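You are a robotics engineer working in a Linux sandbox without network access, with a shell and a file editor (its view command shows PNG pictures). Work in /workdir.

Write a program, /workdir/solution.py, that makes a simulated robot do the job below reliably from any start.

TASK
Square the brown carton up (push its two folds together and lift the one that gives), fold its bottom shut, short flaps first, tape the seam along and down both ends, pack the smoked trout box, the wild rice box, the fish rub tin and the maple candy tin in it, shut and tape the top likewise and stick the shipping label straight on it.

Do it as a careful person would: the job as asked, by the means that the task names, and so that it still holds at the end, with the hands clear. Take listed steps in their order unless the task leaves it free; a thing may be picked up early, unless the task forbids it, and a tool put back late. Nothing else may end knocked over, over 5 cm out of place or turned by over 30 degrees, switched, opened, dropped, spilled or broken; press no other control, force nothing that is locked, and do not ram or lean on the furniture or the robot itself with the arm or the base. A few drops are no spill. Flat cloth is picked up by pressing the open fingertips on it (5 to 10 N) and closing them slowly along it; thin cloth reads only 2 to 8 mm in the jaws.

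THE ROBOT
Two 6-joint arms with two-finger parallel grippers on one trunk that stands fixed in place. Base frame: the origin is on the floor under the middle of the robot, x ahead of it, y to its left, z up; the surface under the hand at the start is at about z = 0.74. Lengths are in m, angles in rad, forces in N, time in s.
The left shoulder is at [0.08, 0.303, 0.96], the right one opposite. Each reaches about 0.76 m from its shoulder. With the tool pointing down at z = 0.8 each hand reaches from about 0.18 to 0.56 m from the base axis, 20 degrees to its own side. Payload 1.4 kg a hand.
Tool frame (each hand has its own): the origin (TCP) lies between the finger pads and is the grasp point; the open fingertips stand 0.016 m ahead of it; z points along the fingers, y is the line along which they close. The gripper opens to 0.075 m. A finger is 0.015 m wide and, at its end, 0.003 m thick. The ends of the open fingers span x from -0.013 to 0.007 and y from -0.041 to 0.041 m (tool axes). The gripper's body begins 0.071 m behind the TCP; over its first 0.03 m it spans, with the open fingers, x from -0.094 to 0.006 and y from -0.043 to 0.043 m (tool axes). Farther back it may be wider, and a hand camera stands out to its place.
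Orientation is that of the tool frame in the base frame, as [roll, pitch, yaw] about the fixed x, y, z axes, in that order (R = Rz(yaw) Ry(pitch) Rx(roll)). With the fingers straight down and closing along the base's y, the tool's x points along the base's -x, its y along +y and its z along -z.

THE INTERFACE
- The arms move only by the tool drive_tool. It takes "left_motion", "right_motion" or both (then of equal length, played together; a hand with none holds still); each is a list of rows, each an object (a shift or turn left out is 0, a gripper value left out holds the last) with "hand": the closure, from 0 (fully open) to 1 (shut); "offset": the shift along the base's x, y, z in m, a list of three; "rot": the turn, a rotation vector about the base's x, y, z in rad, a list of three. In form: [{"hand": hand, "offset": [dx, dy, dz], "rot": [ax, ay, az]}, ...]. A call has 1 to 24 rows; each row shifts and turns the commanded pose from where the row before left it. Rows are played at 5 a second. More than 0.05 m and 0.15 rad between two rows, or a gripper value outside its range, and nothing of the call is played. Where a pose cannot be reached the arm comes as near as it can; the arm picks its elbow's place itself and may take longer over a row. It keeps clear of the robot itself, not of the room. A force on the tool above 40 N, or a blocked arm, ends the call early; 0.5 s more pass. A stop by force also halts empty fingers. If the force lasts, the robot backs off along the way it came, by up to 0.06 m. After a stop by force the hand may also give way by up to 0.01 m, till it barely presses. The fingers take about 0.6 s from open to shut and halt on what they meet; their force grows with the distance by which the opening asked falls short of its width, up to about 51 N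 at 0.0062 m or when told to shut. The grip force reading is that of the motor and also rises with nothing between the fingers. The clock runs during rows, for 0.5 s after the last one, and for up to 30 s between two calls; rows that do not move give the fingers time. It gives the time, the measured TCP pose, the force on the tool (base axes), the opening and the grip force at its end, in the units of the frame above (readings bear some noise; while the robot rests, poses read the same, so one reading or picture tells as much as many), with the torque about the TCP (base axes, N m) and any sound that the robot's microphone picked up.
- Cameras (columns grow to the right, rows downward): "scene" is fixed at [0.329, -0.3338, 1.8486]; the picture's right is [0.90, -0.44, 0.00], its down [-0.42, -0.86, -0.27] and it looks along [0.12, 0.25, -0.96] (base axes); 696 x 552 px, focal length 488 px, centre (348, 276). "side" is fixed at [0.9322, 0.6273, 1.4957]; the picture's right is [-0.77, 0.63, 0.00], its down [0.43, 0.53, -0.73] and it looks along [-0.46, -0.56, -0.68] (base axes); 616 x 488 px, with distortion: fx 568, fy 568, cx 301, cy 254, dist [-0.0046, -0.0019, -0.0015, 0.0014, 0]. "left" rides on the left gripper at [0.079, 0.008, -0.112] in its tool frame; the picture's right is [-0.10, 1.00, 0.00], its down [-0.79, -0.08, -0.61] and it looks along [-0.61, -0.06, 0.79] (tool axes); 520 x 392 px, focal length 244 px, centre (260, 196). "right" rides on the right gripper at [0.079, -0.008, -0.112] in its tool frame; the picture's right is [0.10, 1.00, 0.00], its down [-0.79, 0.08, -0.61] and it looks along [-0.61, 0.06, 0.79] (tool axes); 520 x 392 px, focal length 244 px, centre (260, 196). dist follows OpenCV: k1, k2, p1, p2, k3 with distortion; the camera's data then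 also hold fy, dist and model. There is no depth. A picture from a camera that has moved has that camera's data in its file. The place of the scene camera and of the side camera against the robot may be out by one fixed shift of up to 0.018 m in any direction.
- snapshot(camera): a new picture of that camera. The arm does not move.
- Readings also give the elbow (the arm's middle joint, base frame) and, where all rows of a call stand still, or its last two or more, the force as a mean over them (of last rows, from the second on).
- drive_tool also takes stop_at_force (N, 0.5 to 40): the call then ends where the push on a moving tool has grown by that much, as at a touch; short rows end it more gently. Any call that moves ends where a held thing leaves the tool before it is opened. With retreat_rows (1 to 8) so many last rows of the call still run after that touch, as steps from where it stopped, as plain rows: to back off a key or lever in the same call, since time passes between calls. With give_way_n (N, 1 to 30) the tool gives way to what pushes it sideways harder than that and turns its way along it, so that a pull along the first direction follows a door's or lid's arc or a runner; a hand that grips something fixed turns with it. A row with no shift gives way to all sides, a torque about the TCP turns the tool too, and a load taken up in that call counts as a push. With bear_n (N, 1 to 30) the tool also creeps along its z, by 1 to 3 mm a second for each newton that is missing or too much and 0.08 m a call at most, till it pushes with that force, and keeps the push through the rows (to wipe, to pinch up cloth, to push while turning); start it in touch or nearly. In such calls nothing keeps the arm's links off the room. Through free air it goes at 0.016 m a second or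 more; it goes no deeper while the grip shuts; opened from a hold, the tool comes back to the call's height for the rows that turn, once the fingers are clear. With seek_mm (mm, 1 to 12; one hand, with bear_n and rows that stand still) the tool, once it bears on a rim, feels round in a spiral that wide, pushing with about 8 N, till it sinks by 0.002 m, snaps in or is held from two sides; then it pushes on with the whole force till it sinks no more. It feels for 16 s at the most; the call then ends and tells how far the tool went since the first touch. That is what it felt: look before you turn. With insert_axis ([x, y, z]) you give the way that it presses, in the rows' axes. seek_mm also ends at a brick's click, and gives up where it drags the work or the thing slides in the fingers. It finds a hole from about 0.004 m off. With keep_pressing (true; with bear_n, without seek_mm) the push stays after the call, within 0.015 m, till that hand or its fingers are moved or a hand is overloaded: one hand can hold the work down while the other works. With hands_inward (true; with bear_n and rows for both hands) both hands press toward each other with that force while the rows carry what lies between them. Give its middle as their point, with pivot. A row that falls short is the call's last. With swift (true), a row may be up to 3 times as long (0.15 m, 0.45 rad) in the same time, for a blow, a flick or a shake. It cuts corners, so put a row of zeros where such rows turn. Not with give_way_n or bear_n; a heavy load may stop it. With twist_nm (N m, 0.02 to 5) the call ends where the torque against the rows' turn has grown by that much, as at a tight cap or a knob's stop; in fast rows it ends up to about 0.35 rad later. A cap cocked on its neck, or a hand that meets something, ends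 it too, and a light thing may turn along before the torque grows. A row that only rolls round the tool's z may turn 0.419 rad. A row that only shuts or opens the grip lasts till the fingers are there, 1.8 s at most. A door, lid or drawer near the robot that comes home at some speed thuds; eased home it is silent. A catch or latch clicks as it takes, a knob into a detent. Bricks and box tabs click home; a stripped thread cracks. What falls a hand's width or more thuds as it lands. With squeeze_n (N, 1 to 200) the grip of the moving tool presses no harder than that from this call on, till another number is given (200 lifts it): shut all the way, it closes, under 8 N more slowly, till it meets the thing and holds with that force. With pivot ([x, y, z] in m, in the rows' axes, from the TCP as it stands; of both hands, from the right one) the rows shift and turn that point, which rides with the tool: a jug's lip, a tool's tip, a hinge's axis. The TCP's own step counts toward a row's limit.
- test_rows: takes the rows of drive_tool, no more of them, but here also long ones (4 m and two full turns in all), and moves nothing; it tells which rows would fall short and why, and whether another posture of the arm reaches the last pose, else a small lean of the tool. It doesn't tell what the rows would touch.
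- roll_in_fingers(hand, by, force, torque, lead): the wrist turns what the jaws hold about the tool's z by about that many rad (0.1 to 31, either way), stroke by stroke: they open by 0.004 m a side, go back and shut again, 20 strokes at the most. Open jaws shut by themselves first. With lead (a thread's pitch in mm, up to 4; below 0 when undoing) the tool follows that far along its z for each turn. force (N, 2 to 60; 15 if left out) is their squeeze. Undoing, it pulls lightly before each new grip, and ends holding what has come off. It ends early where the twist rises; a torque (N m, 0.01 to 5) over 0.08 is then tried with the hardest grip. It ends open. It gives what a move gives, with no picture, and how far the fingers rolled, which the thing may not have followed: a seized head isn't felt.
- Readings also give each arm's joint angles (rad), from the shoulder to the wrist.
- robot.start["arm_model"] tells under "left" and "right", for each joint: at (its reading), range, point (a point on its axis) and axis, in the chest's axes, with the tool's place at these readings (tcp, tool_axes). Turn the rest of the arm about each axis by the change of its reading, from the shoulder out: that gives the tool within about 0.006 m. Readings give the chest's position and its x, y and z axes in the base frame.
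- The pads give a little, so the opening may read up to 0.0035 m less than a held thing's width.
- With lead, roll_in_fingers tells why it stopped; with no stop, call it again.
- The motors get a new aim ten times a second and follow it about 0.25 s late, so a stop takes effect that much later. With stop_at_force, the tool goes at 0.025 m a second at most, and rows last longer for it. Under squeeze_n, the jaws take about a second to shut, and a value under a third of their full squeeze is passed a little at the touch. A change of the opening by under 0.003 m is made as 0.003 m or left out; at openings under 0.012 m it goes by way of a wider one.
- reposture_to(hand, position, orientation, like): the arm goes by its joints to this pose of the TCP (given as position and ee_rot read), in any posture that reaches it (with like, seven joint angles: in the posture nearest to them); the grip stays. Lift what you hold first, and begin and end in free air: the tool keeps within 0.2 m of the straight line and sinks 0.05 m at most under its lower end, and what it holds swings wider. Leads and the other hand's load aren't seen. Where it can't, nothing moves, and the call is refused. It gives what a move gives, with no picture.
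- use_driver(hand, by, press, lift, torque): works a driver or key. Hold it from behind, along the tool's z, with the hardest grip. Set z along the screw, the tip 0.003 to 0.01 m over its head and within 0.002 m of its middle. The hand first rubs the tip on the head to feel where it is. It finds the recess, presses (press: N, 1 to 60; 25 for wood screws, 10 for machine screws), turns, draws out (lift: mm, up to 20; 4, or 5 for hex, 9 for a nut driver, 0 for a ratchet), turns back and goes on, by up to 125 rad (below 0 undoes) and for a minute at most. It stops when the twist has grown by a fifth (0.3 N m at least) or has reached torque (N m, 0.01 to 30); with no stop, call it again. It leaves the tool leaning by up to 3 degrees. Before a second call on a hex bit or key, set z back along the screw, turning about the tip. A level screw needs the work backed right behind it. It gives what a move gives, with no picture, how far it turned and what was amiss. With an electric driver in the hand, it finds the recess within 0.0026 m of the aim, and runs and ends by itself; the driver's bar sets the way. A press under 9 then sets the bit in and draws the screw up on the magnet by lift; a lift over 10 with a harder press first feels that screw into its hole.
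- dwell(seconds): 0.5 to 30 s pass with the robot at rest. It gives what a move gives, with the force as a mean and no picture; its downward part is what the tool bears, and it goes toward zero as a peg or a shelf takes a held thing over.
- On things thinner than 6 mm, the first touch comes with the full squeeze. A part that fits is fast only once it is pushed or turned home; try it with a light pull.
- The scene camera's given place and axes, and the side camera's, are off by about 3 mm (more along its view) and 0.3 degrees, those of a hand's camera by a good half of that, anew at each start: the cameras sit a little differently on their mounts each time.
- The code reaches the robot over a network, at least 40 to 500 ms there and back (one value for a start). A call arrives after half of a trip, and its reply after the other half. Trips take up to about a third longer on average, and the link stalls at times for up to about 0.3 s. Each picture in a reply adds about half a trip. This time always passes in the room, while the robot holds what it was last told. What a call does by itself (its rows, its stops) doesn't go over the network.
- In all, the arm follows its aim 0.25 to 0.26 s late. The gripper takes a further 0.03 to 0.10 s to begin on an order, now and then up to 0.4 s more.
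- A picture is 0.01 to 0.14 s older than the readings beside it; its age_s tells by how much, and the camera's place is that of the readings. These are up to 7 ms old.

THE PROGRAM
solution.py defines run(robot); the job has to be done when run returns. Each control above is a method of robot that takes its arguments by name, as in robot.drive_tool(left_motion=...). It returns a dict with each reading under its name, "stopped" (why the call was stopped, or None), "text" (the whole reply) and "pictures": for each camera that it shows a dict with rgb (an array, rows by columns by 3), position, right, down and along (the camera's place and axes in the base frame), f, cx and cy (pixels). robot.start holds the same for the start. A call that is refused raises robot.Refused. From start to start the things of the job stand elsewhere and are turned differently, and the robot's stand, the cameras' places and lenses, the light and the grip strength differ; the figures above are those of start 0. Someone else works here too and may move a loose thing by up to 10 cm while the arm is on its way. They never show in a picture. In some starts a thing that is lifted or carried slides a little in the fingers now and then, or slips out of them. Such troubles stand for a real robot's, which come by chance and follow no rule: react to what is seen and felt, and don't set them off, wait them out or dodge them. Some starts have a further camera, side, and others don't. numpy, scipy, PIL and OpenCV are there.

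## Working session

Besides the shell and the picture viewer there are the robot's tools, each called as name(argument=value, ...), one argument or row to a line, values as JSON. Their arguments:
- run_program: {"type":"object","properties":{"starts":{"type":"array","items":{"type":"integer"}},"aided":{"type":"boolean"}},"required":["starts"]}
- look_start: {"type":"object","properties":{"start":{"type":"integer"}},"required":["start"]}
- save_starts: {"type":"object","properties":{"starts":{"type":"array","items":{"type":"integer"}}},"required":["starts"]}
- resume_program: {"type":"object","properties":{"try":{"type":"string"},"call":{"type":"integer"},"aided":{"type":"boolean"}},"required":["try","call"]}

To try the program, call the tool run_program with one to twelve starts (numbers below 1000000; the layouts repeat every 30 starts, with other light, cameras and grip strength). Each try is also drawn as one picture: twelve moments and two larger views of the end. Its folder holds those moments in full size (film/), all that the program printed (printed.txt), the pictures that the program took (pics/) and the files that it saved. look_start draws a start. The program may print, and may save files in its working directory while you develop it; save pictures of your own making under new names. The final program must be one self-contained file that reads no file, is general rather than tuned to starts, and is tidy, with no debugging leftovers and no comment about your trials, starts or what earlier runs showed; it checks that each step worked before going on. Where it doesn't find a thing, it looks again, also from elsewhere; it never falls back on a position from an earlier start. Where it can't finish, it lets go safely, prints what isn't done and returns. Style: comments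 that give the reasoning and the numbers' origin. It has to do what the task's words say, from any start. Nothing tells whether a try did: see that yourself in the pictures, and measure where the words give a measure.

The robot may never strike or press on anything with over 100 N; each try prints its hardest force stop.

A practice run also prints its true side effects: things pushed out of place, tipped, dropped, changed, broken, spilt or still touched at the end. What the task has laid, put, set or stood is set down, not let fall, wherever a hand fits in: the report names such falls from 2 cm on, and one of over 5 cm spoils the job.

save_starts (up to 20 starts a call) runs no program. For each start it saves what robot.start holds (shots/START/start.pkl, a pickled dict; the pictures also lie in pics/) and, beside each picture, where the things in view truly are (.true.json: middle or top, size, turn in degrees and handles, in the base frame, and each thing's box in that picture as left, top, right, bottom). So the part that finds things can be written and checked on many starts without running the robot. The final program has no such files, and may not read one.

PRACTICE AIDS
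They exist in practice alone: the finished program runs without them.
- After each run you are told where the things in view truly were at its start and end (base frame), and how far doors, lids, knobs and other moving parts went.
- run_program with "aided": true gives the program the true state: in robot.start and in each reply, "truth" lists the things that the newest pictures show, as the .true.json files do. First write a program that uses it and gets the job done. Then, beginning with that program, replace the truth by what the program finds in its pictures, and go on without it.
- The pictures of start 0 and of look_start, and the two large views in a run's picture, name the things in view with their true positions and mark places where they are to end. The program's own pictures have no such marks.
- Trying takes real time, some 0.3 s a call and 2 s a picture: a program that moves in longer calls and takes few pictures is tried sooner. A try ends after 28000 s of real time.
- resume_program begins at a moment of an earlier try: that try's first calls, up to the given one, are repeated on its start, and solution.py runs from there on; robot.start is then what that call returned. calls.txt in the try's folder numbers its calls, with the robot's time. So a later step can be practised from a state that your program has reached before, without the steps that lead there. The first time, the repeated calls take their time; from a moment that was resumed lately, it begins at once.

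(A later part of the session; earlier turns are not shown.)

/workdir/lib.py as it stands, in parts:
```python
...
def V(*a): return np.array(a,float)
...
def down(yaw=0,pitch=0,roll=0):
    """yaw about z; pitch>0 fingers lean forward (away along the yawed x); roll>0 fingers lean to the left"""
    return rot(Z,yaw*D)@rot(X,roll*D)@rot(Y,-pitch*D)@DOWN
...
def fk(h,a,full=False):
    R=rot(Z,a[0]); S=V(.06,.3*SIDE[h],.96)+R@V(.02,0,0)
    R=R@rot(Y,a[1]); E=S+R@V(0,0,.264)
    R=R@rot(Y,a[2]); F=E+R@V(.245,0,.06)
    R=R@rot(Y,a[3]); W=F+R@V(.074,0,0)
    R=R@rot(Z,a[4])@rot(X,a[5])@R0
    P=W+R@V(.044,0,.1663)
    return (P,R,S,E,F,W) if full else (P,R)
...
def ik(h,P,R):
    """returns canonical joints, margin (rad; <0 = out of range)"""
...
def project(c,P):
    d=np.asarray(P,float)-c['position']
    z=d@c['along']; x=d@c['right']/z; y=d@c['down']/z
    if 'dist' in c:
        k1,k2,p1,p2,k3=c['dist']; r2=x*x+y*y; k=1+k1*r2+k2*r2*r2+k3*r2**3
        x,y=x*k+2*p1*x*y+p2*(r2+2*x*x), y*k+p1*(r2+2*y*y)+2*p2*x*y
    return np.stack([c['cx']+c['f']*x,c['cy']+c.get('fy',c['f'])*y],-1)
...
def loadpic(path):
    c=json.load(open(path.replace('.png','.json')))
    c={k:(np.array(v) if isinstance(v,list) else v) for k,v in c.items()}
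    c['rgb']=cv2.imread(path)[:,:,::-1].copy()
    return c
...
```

View /workdir/v/m.png

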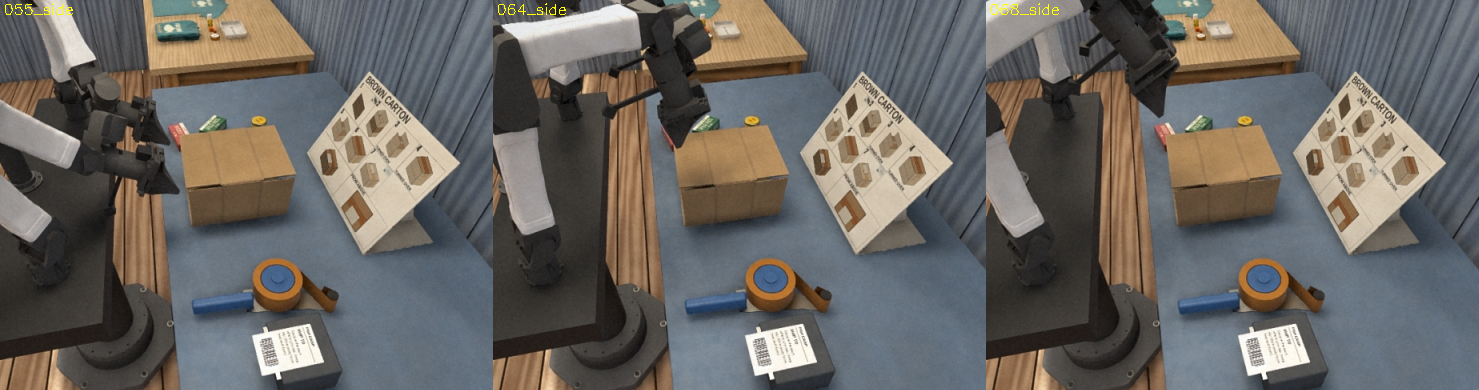

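```bash
cd /workdir
python3 -c "
from lib import *
a=loadpic('runs/010_start17/pics/055_side.png')
im=cv2.resize(a['rgb'][40:400,0:300,::-1],None,fx=3,fy=3,interpolation=cv2.INTER_CUBIC); im=(255*(im/255.)**.6).astype(np.uint8)
def dr(c,im,P,off,s,col=(0,255,0)):
    uv=(project(c,P)-off)*s
    for i in range(len(uv)-1): cv2.line(im,tuple(map(int,uv[i])),tuple(map(int,uv[i+1])),col,1)
box=lambda x,z:V([-.1,.4,z],[x,.4,z],[x,-.4,z],[-.1,-.4,z])
dr(a,im,box(.13,.9),V(0,40),3)
for h,P in (('right',V(.319,-.144,.896)),('left',V(.32,.056,.886))):
    R=down(0,65); q=ik(h,P,R)[0]; P,R,S,E,F,W=fk(h,q,True)
    dr(a,im,np.array([S,E,F,W,W+R[:,2]*.095,P,P+R@V(.079,0,-.112)]),V(0,40),3,(0,0,255))
c=loadpic('shots/4/pics/000_side.png')
im2=cv2.resize(c['rgb'][0:360,180:616,::-1],None,fx=3,fy=3,interpolation=cv2.INTER_CUBIC); im2=(255*(im2/255.)**.6).astype(np.uint8)
dr(c,im2,box(.13,.9),V(180,0),3)
cv2.imwrite('v/a.png',cv2.resize(np.hstack([im,im2]),None,fx=.8,fy=.8,interpolation=cv2.INTER_AREA))
"
```

```text
(no output)
```

View /workdir/v/a.png

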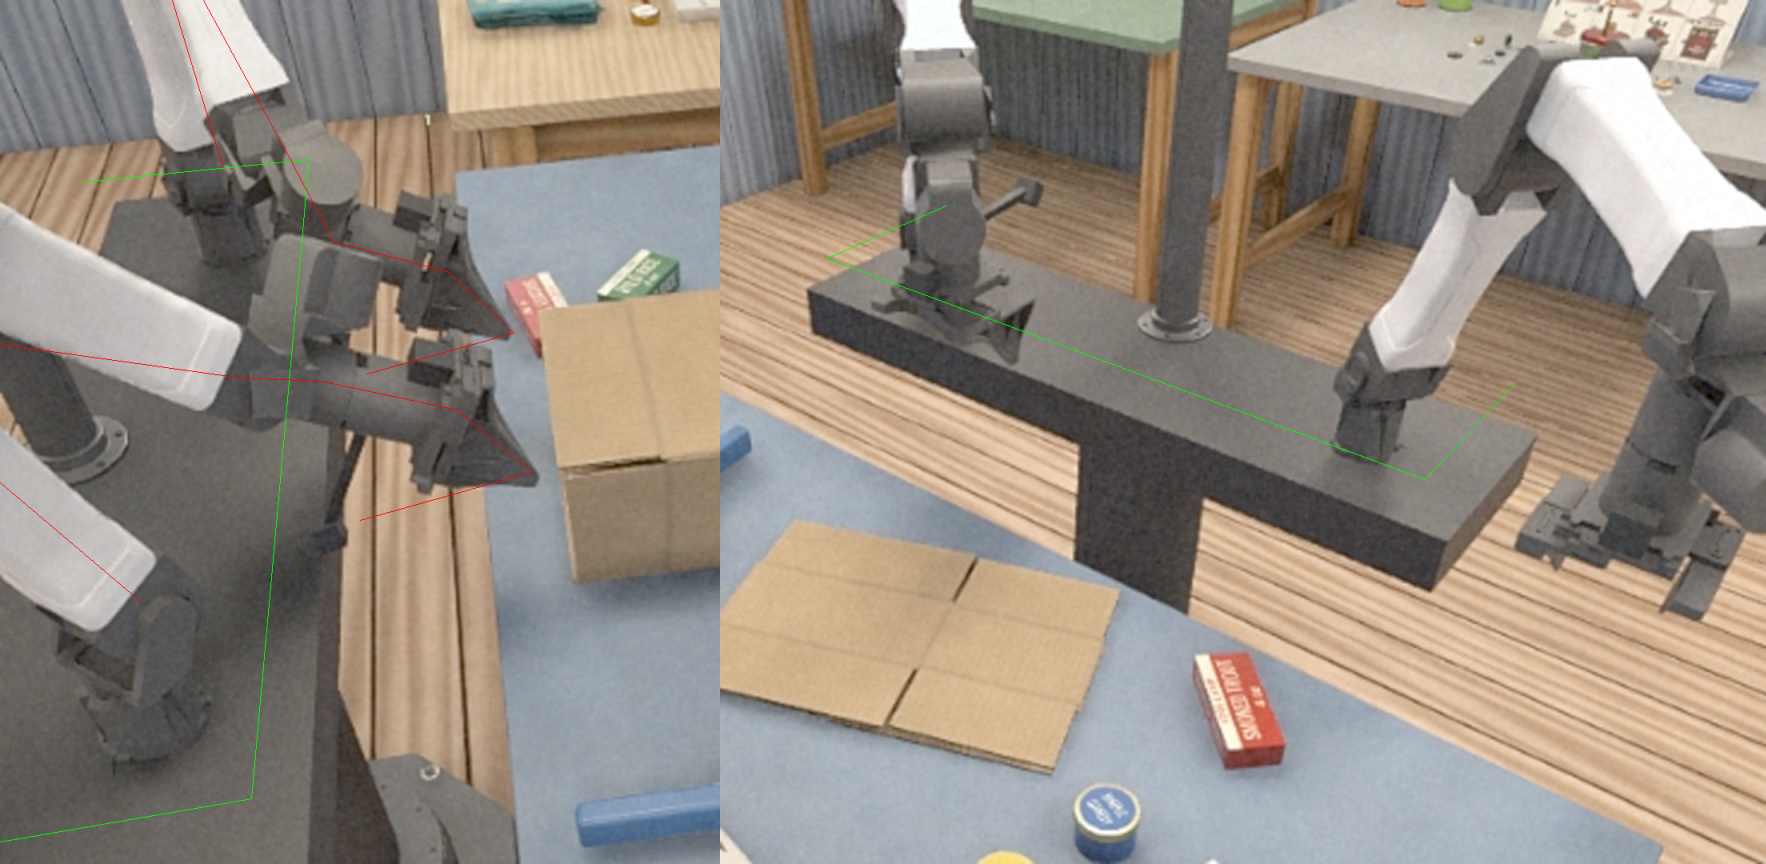

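```bash
cd /workdir; cat lib.py; ls; ls runs
```

```text
import numpy as np, cv2, json, os, pickle
from scipy.spatial.transform import Rotation as Rot
np.set_printoptions(precision=4,suppress=True,linewidth=160)
D=np.pi/180
def log(*a):
    with open('log.txt','a') as f: print(*a,file=f)
X,Y,Z=np.eye(3)
def V(*a): return np.array(a,float)
def unit(v): v=np.asarray(v,float); return v/np.linalg.norm(v)
def rot(axis,a): return Rot.from_rotvec(np.asarray(axis,float)*a).as_matrix()
def rvec(R): return Rot.from_matrix(R).as_rotvec()
def frame(z,x=None,y=None):
    z=unit(z)
    if x is not None:
        x=np.asarray(x,float); x=unit(x-z*(x@z)); y=np.cross(z,x)
    else:
        y=np.asarray(y,float); y=unit(y-z*(y@z)); x=np.cross(y,z)
    return np.stack([x,y,z],1)
DOWN=frame(-Z,x=-X)
def down(yaw=0,pitch=0,roll=0):
    """yaw about z; pitch>0 fingers lean forward (away along the yawed x); roll>0 fingers lean to the left"""
    return rot(Z,yaw*D)@rot(X,roll*D)@rot(Y,-pitch*D)@DOWN
R0=V([0,0,1],[0,1,0],[-1,0,0])
SIDE={'left':1,'right':-1}
LO=V(-2.5,-1.536,-1.536,-1.536,-1.536,-2.059); HI=V(2.5,2.059,1.483,1.536,1.536,2.059)
def canon(h,q):
    s=SIDE[h]; return V(-s*q[0],q[1],q[3]-np.pi/2,q[4],s*(q[5]-np.pi/2),-s*q[6])
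def uncanon(h,a):
    s=SIDE[h]; return [-s*a[0],a[1],0.0,a[2]+np.pi/2,a[3],s*a[4]+np.pi/2,-s*a[5]]
def fk(h,a,full=False):
    R=rot(Z,a[0]); S=V(.06,.3*SIDE[h],.96)+R@V(.02,0,0)
    R=R@rot(Y,a[1]); E=S+R@V(0,0,.264)
    R=R@rot(Y,a[2]); F=E+R@V(.245,0,.06)
    R=R@rot(Y,a[3]); W=F+R@V(.074,0,0)
    R=R@rot(Z,a[4])@rot(X,a[5])@R0
    P=W+R@V(.044,0,.1663)
    return (P,R,S,E,F,W) if full else (P,R)
def wrap(a): return (a+np.pi)%(2*np.pi)-np.pi
def ik(h,P,R):
    """returns canonical joints, margin (rad; <0 = out of range)"""
    W=P-R@V(.044,0,.1663)-V(.06,.3*SIDE[h],.96)
    a1=np.arctan2(W[1],W[0]); M=rot(Z,-a1)@R@R0.T
    a5=np.arcsin(np.clip(M[1,0],-1,1)); p=np.arctan2(-M[2,0],M[0,0]); a6=np.arctan2(-M[1,2],M[1,1])
    r=np.hypot(W[0],W[1])-.02-.074*np.cos(p); z=W[2]+.074*np.sin(p)
    l1,l2=.264,np.hypot(.245,.06); d=np.hypot(r,z)
    c=(d*d-l1*l1-l2*l2)/(2*l1*l2); e=np.arccos(np.clip(c,-1,1))
    a2=np.arctan2(r,z)-np.arctan2(l2*np.sin(e),l1+l2*np.cos(e)); a3=e-np.arctan2(.245,.06)
    a=V(a1,a2,a3,wrap(p-a2-a3),a5,a6)
    m=min((a-LO).min(),(HI-a).min(),e-.25 if c<1 else -.25-(c-1))
    return a,m
def project(c,P):
    d=np.asarray(P,float)-c['position']
    z=d@c['along']; x=d@c['right']/z; y=d@c['down']/z
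    if 'dist' in c:
        k1,k2,p1,p2,k3=c['dist']; r2=x*x+y*y; k=1+k1*r2+k2*r2*r2+k3*r2**3
        x,y=x*k+2*p1*x*y+p2*(r2+2*x*x), y*k+p1*(r2+2*y*y)+2*p2*x*y
    return np.stack([c['cx']+c['f']*x,c['cy']+c.get('fy',c['f'])*y],-1)
def ray(c,uv):
    uv=np.asarray(uv,float)
    return c['along']+((uv[...,0]-c['cx'])/c['f'])[...,None]*c['right']+((uv[...,1]-c['cy'])/c.get('fy',c['f']))[...,None]*c['down']
def onz(c,uv,z):
    r=ray(c,uv); return c['position']+r*((z-c['position'][2])/r[...,2])[...,None]
def loadpic(path):
    c=json.load(open(path.replace('.png','.json')))
    c={k:(np.array(v) if isinstance(v,list) else v) for k,v in c.items()}
    c['rgb']=cv2.imread(path)[:,:,::-1].copy()
    return c
class Bot:
    def __init__(s,robot,state=None):
        s.robot=robot; s.r=robot.start; s.truth={}; s.n=0
        s.cmd={h:s.pose(h) for h in SIDE}; s.note(robot.start)
        if state:
            st=pickle.load(open(state,'rb')); s.cmd=st['cmd']; s.n=st['n']; s.mem=st.get('mem',{})
        else: s.mem={}
    def save(s,name=None):
        pickle.dump({'cmd':s.cmd,'n':s.n,'mem':s.mem},open(name or 'state_%03d.pkl'%s.n,'wb'))
    def note(s,r):
        for t in r.get('truth',[]): s.truth[t['name'].replace('brown carton ','')]=t
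    def pose(s,h): return V(*s.r[h+'_position']),Rot.from_euler('xyz',s.r[h+'_ee_rot']).as_matrix()
    def force(s,h): return V(*s.r[h+'_contact_force'])
    def width(s,h): return s.r[h+'_grip_width']
    def call(s,name,**k):
        r=getattr(s.robot,name)(**k); s.n+=1; s.note(r)
        if 'time' in r: s.r=r
        return r
    def snap(s,cam):
        r=s.call('snapshot',camera=cam); s.save(); return r['pictures'][cam]
    def play(s,paths,**k):
        """paths: {hand:[(P,R,grip or None),...]} of equal length, one entry a row"""
        n=len(next(iter(paths.values())))
        for h,p in paths.items():
            w=min((ik(h,P,R)[1],i) for i,(P,R,g) in enumerate(p))
            if w[0]<0: log('  !ik',h,w,ik(h,*p[w[1]][:2])[0])
        for i0 in range(0,n,24):
            args={}
            for h,p in paths.items():
                rows=[];P0,Q0=s.cmd[h]
                for P,R,g in p[i0:i0+24]:
                    row={'offset':[float(v) for v in P-P0],'rot':[float(v) for v in rvec(R@Q0.T)]}
                    if g is not None: row['hand']=float(g)
                    rows.append(row);P0,Q0=P,R
                s.cmd[h]=(P0,Q0); args[h+'_motion']=rows
            r=s.call('drive_tool',**args,**k)
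            extra=[l for l in r['text'].split('\n') if not l.startswith(('time','left_','right_','chest','left joints','right joints'))]
            if extra: log('  >>',extra)
            if r['stopped']:
                log('  STOP',r['stopped'])
                for h in paths: s.cmd[h]=s.pose(h)
                s.save(); return r['stopped']
            s.save()
    def go(s,left=None,right=None,step=.04,turn=.14,**k):
        """each of left/right: list of waypoints (P,R,grip); None keeps; both advance together"""
        W={h:(w if isinstance(w,list) else [w]) for h,w in (('left',left),('right',right)) if w is not None}
        cur={h:s.cmd[h] for h in W}; paths={h:[] for h in W}
        for i in range(max(map(len,W.values()))):
            nxt={};n=1
            for h,w in W.items():
                e=tuple(w[i] if i<len(w) and w[i] is not None else ())+(None,)*3
                P=cur[h][0] if e[0] is None else np.asarray(e[0],float); R=cur[h][1] if e[1] is None else e[1]
                nxt[h]=(P,R,e[2]); n=max(n,int(np.ceil(np.linalg.norm(P-cur[h][0])/step-1e-6)),int(np.ceil(np.linalg.norm(rvec(R@cur[h][1].T))/turn-1e-6)))
            for h,(P,R,g) in nxt.items():
                P0,Q0=cur[h]; w=rvec(R@Q0.T)
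                paths[h]+=[(P0+(P-P0)*j/n,rot(w,j/n)@Q0,g) for j in range(1,n+1)]; cur[h]=(P,R)
        return s.play(paths,**k)
    def show(s,tag='',hands=('left','right')):
        o='[%d t=%.0f] %s'%(s.n,s.r['time'],tag)
        for h in hands:
            P,R=s.pose(h); o+=' | %s %s e%s r%s F%s w%.4f'%(h[0],P.round(3),((P-s.cmd[h][0])*1000).round().astype(int),(rvec(R@s.cmd[h][1].T)/D).round().astype(int),s.force(h).round().astype(int),s.width(h))
        log(o)
    def carton(s):
        t=s.truth; c=t.get('brown carton')
        o='   carton %s yaw %s tilt %s z%s'%(c['centre'],c['yaw'],c['tilt'],c['foot_top_z']) if c else ''
        o+=' walls '+' '.join('%s%s'%(w[0],t.get(w+' wall',{}).get('now')) for w in ('left','back','right'))
        for e in ('bottom','top'): o+=' %s '%e+' '.join('%s%s'%(w[0],t.get('%s %s flap'%(w,e),{}).get('now')) for w in ('left','right','front','back'))
        log(o)
def camat(h,C,target,up):
    """tool pose that puts the hand camera at C looking at target, picture's down opposite to up"""
    s=SIDE[h]; Rc=np.stack([V(-.10*s,1,0),V(-.79,-.08*s,-.61),V(-.61,-.06*s,.79)],1); Rc=frame(Rc[:,2],x=Rc[:,0])
    R=frame(np.asarray(target)-C,y=-np.asarray(up,float))@Rc.T
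    return C-R@V(.079,.008*s,-.112),R
def clampR(h,p,lean=55):
    s=SIDE[h]; u=V(np.cos(p*D),0,-np.sin(p*D)); z=-s*Y*np.sin(lean*D)+u*np.cos(lean*D)
    return frame(z,x=s*Y)
def clamp(c,p,half,g=0,lean=55):
    o={}
    for h,s in SIDE.items():
        R=clampR(h,p,lean); o[h]=(c+s*Y*half-R@V(-.013,0,.016),R,g)
    return o
def both(ws): return {h:[w[h] for w in ws] for h in SIDE}
__pycache__
cam.py
last
lib.py
mont.py
pics
runs
search.py
search2.py
shots
solution.py
src
start0
v
003_start0
004_start0
005_start17
006_start17
007_start17
008_start17
009_start17
010_start17
```

```bash
cd /workdir; cat solution.py; cat mont.py; cat cam.py; cat last; cat search.py
```

```text
import sys; sys.path.insert(0,'/workdir')
from lib import *
def run(robot):
    b=Bot(robot,'/workdir/runs/007_start17/state_038.pkl'); b.n=39
    def pin(c,p,g,half=.111): return {h:(c+s*Y*half,down(0,p),g) for h,s in SIDE.items()}
    c=V(.38,-.036,.825)
    b.go(**both([pin(c+V(-.07,0,.12),60,.3),pin(c+V(-.05,0,.015),65,.3),pin(c,65,.3)]),step=.03); b.show(); b.carton()
    b.go(**both([pin(c,65,1)]*5),squeeze_n=3); b.show(); b.carton(); b.snap('side'); log(b.r['left_grasp_force'])
    for x,z,p in ((.385,.88,55),(.40,.94,40),(.42,1.0,25),(.42,1.03,15),(.42,1.0,15),(.42,.98,15),(.42,.97,15)):
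        b.go(**both([pin(V(x,-.03,z),p,1)]),step=.015,turn=.08); b.show(); b.carton()
    b.snap('side')
    b.go(**both([pin(V(x,-.03,z),p,.6)]*3)); b.show(); b.carton()
    b.go(**both([pin(V(x-.02,-.03,1.06),30,.6)])); b.show(); b.snap('side'); b.carton()
import sys,cv2,numpy as np,glob,os
# usage: mont.py run cols scale [pattern ...]
run=sys.argv[1]
if run=='last': run=sorted(glob.glob('/workdir/runs/*'))[-1]
else: run=glob.glob('/workdir/runs/%s*'%run)[0]
cols=int(sys.argv[2]); sc=float(sys.argv[3]); pats=sys.argv[4:] or ['*']
fs=[]
for p in pats:
    fs+=[f for f in sorted(glob.glob(run+'/'+(p if '/' in p else 'pics/'+p)+'.png')) if not os.path.basename(f).startswith('000')]
ims=[]
for f in fs:
    im=cv2.resize(cv2.imread(f),None,fx=sc,fy=sc,interpolation=cv2.INTER_CUBIC if sc>1 else cv2.INTER_AREA); cv2.putText(im,os.path.basename(f)[:-4],(3,14),0,.5,(0,255,255),1); ims.append(im)
H=max(i.shape[0] for i in ims);W=max(i.shape[1] for i in ims)
o=np.zeros((H*((len(ims)+cols-1)//cols),W*cols,3),np.uint8)
for k,i in enumerate(ims): o[k//cols*H:k//cols*H+i.shape[0],k%cols*W:k%cols*W+i.shape[1]]=i
cv2.imwrite('/workdir/v/m.png',o); print(run,len(ims),o.shape)
import numpy as np, cv2, json
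def loadpic(path):
    c=json.load(open(path.replace('.png','.json')))
    c={k:(np.array(v) if isinstance(v,list) else v) for k,v in c.items()}
    c['rgb']=cv2.imread(path)[:,:,::-1].copy()
    return c
def project(c,P):
    P=np.asarray(P,float)
    d=P-c['position']
    z=d@c['along']; x=d@c['right']/z; y=d@c['down']/z
    if 'dist' in c:
        k1,k2,p1,p2,k3=c['dist']; r2=x*x+y*y; k=1+k1*r2+k2*r2*r2+k3*r2**3
        x,y=x*k+2*p1*x*y+p2*(r2+2*x*x), y*k+p1*(r2+2*y*y)+2*p2*x*y
    return np.stack([c['cx']+c['f']*x,c['cy']+c.get('fy',c['f'])*y],-1)
def ortho(c,z,x0=0.1,x1=0.9,y0=-0.7,y1=0.7,res=0.002):
    xs=np.arange(x1,x0,-res); ys=np.arange(y1,y0,-res)
    X,Y=np.meshgrid(xs,ys,indexing='ij')
    uv=project(c,np.stack([X,Y,np.full_like(X,z)],-1)).astype(np.float32)
    return cv2.remap(c['rgb'],uv[...,0]-.5,uv[...,1]-.5,cv2.INTER_CUBIC)
#!/bin/bash
d=$(ls -d /workdir/runs/* | tail -1); echo $d; cat $d/log.txt | cut -c1-${1:-220}; cat $d/printed.txt | tail -15
from lib import *
import itertools
ROLLER=V(.226,-.040,0)
def gunR(m,th):
    xg=-(np.cos(th)*m+np.sin(th)*Z); yg=np.cos(th)*Z-np.sin(th)*m
    return np.stack([xg,yg,np.cross(xg,yg)],1)
def tool(roller,G,Rt,s): return roller+G@(V(s,0,0)-ROLLER),G@Rt
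def clear(P,R):
    pts=np.array([[.079,0,-.112],[-.094,.045,-.08],[-.094,-.045,-.08],[0,.045,-.08],[0,-.045,-.08],[-.044,0,-.17],[0,0,0]])@R.T+P
    if pts[:,2].min()<.77: return False
    if ((pts[:,0]<.15)&(pts[:,2]<.95)&(pts[:,2]>.8)).any(): return False
    return True
res=[]
for flip,phi,s in itertools.product((0,180),(-45,-20,0,20,40,60),(.03,)):
    Rt=down(flip,phi)
    best=[]
    for psi in range(0,360,15):
        m=V(np.cos(psi*D),np.sin(psi*D),0)
        for cx,cy in itertools.product((.34,.40,.46,.52),(-.1,-.03,.04,.11)):
            out=[]
            for top in (.845,.925):
                c=V(cx,cy,top)
                keys=[(c-m*.122-Z*.04,(100,110,125)),(c-m*.11+Z*.012,(85,70)),(c+Z*.012,(85,70,50,30)),(c+m*.11+Z*.012,(50,30,10)),(c+m*.122-Z*.04,(5,-10))]
                ms=[]
                for p,ths in keys:
                    b=-1
                    for th in ths:
                        P,R=tool(p,gunR(m,th*D),Rt,s)
                        if clear(P,R): b=max(b,ik('right',P,R)[1])
                    ms.append(b)
                    if b<-.5: break
                out.append((min(ms),np.round(ms,2).tolist()))
            best.append((round(min(o[0] for o in out),2),psi,cx,cy,out[0][1],out[1][1]))
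    best.sort(reverse=True); print(flip,phi,s); [print('    ',b) for b in best[:2]]
```

View /workdir/start0/pics/000_scene.png

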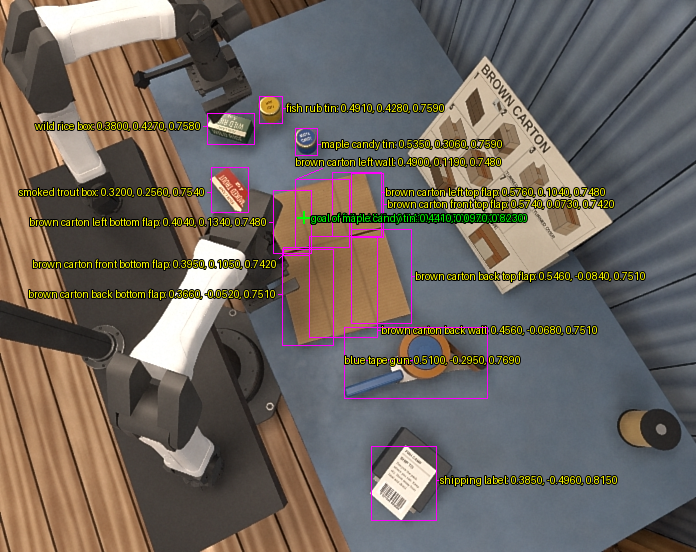

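View /workdir/start0/pics/000_side.png

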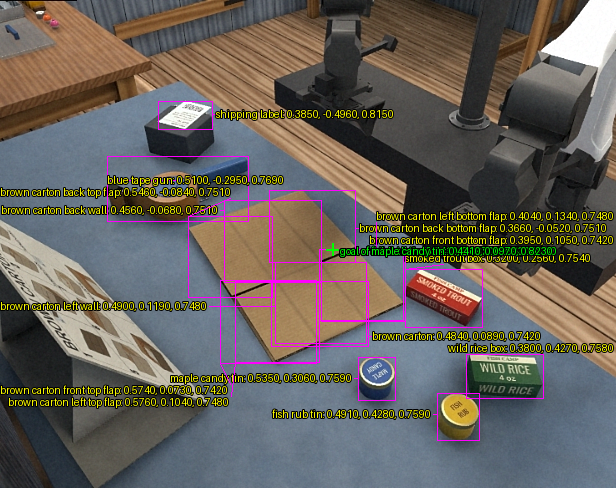

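```bash
cd /workdir; ls src pics shots/17 shots/17/pics; python3 -c "
import json
for t in json.load(open('shots/17/pics/000_scene.true.json')) if isinstance(json.load(open('shots/17/pics/000_scene.true.json')),list) else json.load(open('shots/17/pics/000_scene.true.json')).items(): print(t)
"
```

```text
pics:

shots/17:
pics
start.pkl

shots/17/pics:
000_left.json
000_left.png
000_left.true.json
000_right.json
000_right.png
000_right.true.json
000_scene.json
000_scene.png
000_scene.true.json
000_side.json
000_side.png
000_side.true.json

src:
kin.py
('time_s', 0.0)
('things', [{'name': 'brown carton', 'centre': [0.48, 0.0, 0.742], 'size': [0.22, 0.101, 0.004], 'yaw': -90.0, 'tilt': 0, 'foot_top_z': [0.74, 0.743]}, {'name': 'smoked trout box', 'centre': [0.364, 0.272, 0.754], 'size': [0.12, 0.052, 0.028], 'yaw': -78.0, 'tilt': 0, 'foot_top_z': [0.74, 0.768], 'box': [218, 437, 285, 494]}, {'name': 'brown carton inside', 'top': [0.435, 0.0, 0.823], 'size': [0.208, 0.148], 'yaw': -90.0}, {'name': 'wild rice box', 'centre': [0.477, 0.293, 0.758], 'size': [0.1, 0.05, 0.036], 'yaw': 51.0, 'tilt': 0, 'foot_top_z': [0.74, 0.776], 'box': [173, 399, 210, 430]}, {'name': 'fish rub tin', 'centre': [0.635, 0.278, 0.759], 'size': [0.053, 0.053, 0.039], 'yaw': 116.0, 'tilt': 0, 'foot_top_z': [0.74, 0.779], 'box': [140, 326, 174, 358]}, {'name': 'maple candy tin', 'centre': [0.61, 0.19, 0.759], 'size': [0.053, 0.053, 0.039], 'yaw': 130.0, 'tilt': 0, 'foot_top_z': [0.74, 0.779], 'box': [188, 305, 220, 338]}, {'name': 'shipping label', 'centre': [0.485, -0.53, 0.815], 'size': [0.076, 0.114, 0.0], 'yaw': -90.0, 'tilt': 0, 'foot_top_z': [0.814, 0.816], 'box': [505, 93, 574, 158]}, {'name': 'brown carton back bottom flap', 'centre': [0.389, -0.16, 0.751], 'handles': [[0.356, -0.195, 0.751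]], 'moves': 'turns', 'axis': [0.0, -1.0, 0.0], 'pivot': [0.429, -0.16, 0.751], 'now': 0.0, 'shut_open': [90.0, 0.0], 'box': [369, 297, 435, 345]}, {'name': 'brown carton right bottom flap', 'centre': [0.393, -0.19, 0.745], 'handles': [[0.36, -0.164, 0.744]], 'moves': 'turns', 'axis': [0.0, 1.0, -0.03], 'pivot': [0.433, -0.19, 0.745], 'now': -0.0, 'shut_open': [90.0, 0.0]}, {'name': 'brown carton front bottom flap', 'centre': [0.389, 0.0, 0.742], 'handles': [[0.356, 0.036, 0.742]], 'moves': 'turns', 'axis': [0.0, 1.0, 0.0], 'pivot': [0.429, 0.0, 0.742], 'now': 0.0, 'shut_open': [90.0, 0.0], 'box': [303, 313, 414, 403]}, {'name': 'brown carton left bottom flap', 'centre': [0.393, 0.03, 0.748], 'handles': [[0.36, 0.005, 0.749]], 'moves': 'turns', 'axis': [0.0, -1.0, 0.03], 'pivot': [0.433, 0.03, 0.748], 'now': 0.0, 'shut_open': [90.0, 0.0], 'box': [301, 313, 393, 401]}, {'name': 'brown carton back wall', 'centre': [0.48, -0.16, 0.751], 'moves': 'turns', 'axis': [-1.0, 0.0, 0.0], 'pivot': [0.48, -0.27, 0.749], 'now': 178.0, 'shut_open': [90.0, 0.0], 'box': [332, 203, 430, 314]}, {'name': 'brown carton right wall', 'centre': [0.48, -0.19, 0.745], 'moves': 'turns', 'axis': [-1.0, 0.0, 0.0], 'pivot': [0.48, -0.11, 0.743], 'now': 2.0, 'shut_open': [90.0, 0.0]}, {'name': 'brown carton left wall', 'centre': [0.48, 0.03, 0.748], 'moves': 'turns', 'axis': [-1.0, 0.0, 0.0], 'pivot': [0.48, -0.05, 0.749], 'now': 2.0, 'shut_open': [90.0, 0.0], 'box': [267, 275, 366, 368]}, {'name': 'brown carton back top flap', 'centre': [0.571, -0.16, 0.751], 'handles': [[0.604, -0.16, 0.751]], 'moves': 'turns', 'axis': [0.0, 1.0, 0.0], 'pivot': [0.531, -0.16, 0.751], 'now': 0.0, 'shut_open': [90.0, 0.0], 'box': [306, 175, 418, 272]}, {'name': 'brown carton right top flap', 'centre': [0.568, -0.19, 0.745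], 'handles': [[0.6, -0.19, 0.745]], 'moves': 'turns', 'axis': [0.0, -1.0, 0.03], 'pivot': [0.527, -0.19, 0.745], 'now': -0.0, 'shut_open': [90.0, 0.0]}])
```

```bash
cd /workdir; ls runs/003*/pics runs/004*/pics v | head -100; cat runs/004*/calls.txt | head -40
```

```text
runs/003_start0/pics:
000_left.json
000_left.png
000_right.json
000_right.png
000_scene.json
000_scene.png
000_side.json
000_side.png
018_right.json
018_right.png
023_right.json
023_right.png
024_scene.json
024_scene.png

runs/004_start0/pics:
000_left.json
000_left.png
000_right.json
000_right.png
000_scene.json
000_scene.png
000_side.json
000_side.png
003_right.json
003_right.png
006_right.json
006_right.png
008_right.json
008_right.png
011_right.json
011_right.png
013_right.json
013_right.png
015_right.json
015_right.png
018_right.json
018_right.png
020_right.json
020_right.png

v:
a.png
b.png
c.png
m.png
1 2.2 s drive_tool
2 4.8 s drive_tool
3 5.1 s snapshot
4 6.6 s drive_tool
5 6.9 s snapshot
6 8.9 s drive_tool
7 9.2 s snapshot
8 12.2 s drive_tool
9 12.5 s snapshot
10 14.7 s drive_tool
11 15.1 s snapshot
12 16.7 s drive_tool
13 17.0 s snapshot
14 19.0 s drive_tool
15 19.3 s snapshot
16 21.0 s drive_tool
17 21.4 s snapshot
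```

```bash
cd /workdir; python3 mont.py 004 3 1.2
```

```text
/workdir/runs/004_start0 8 (1410, 1872, 3)
```

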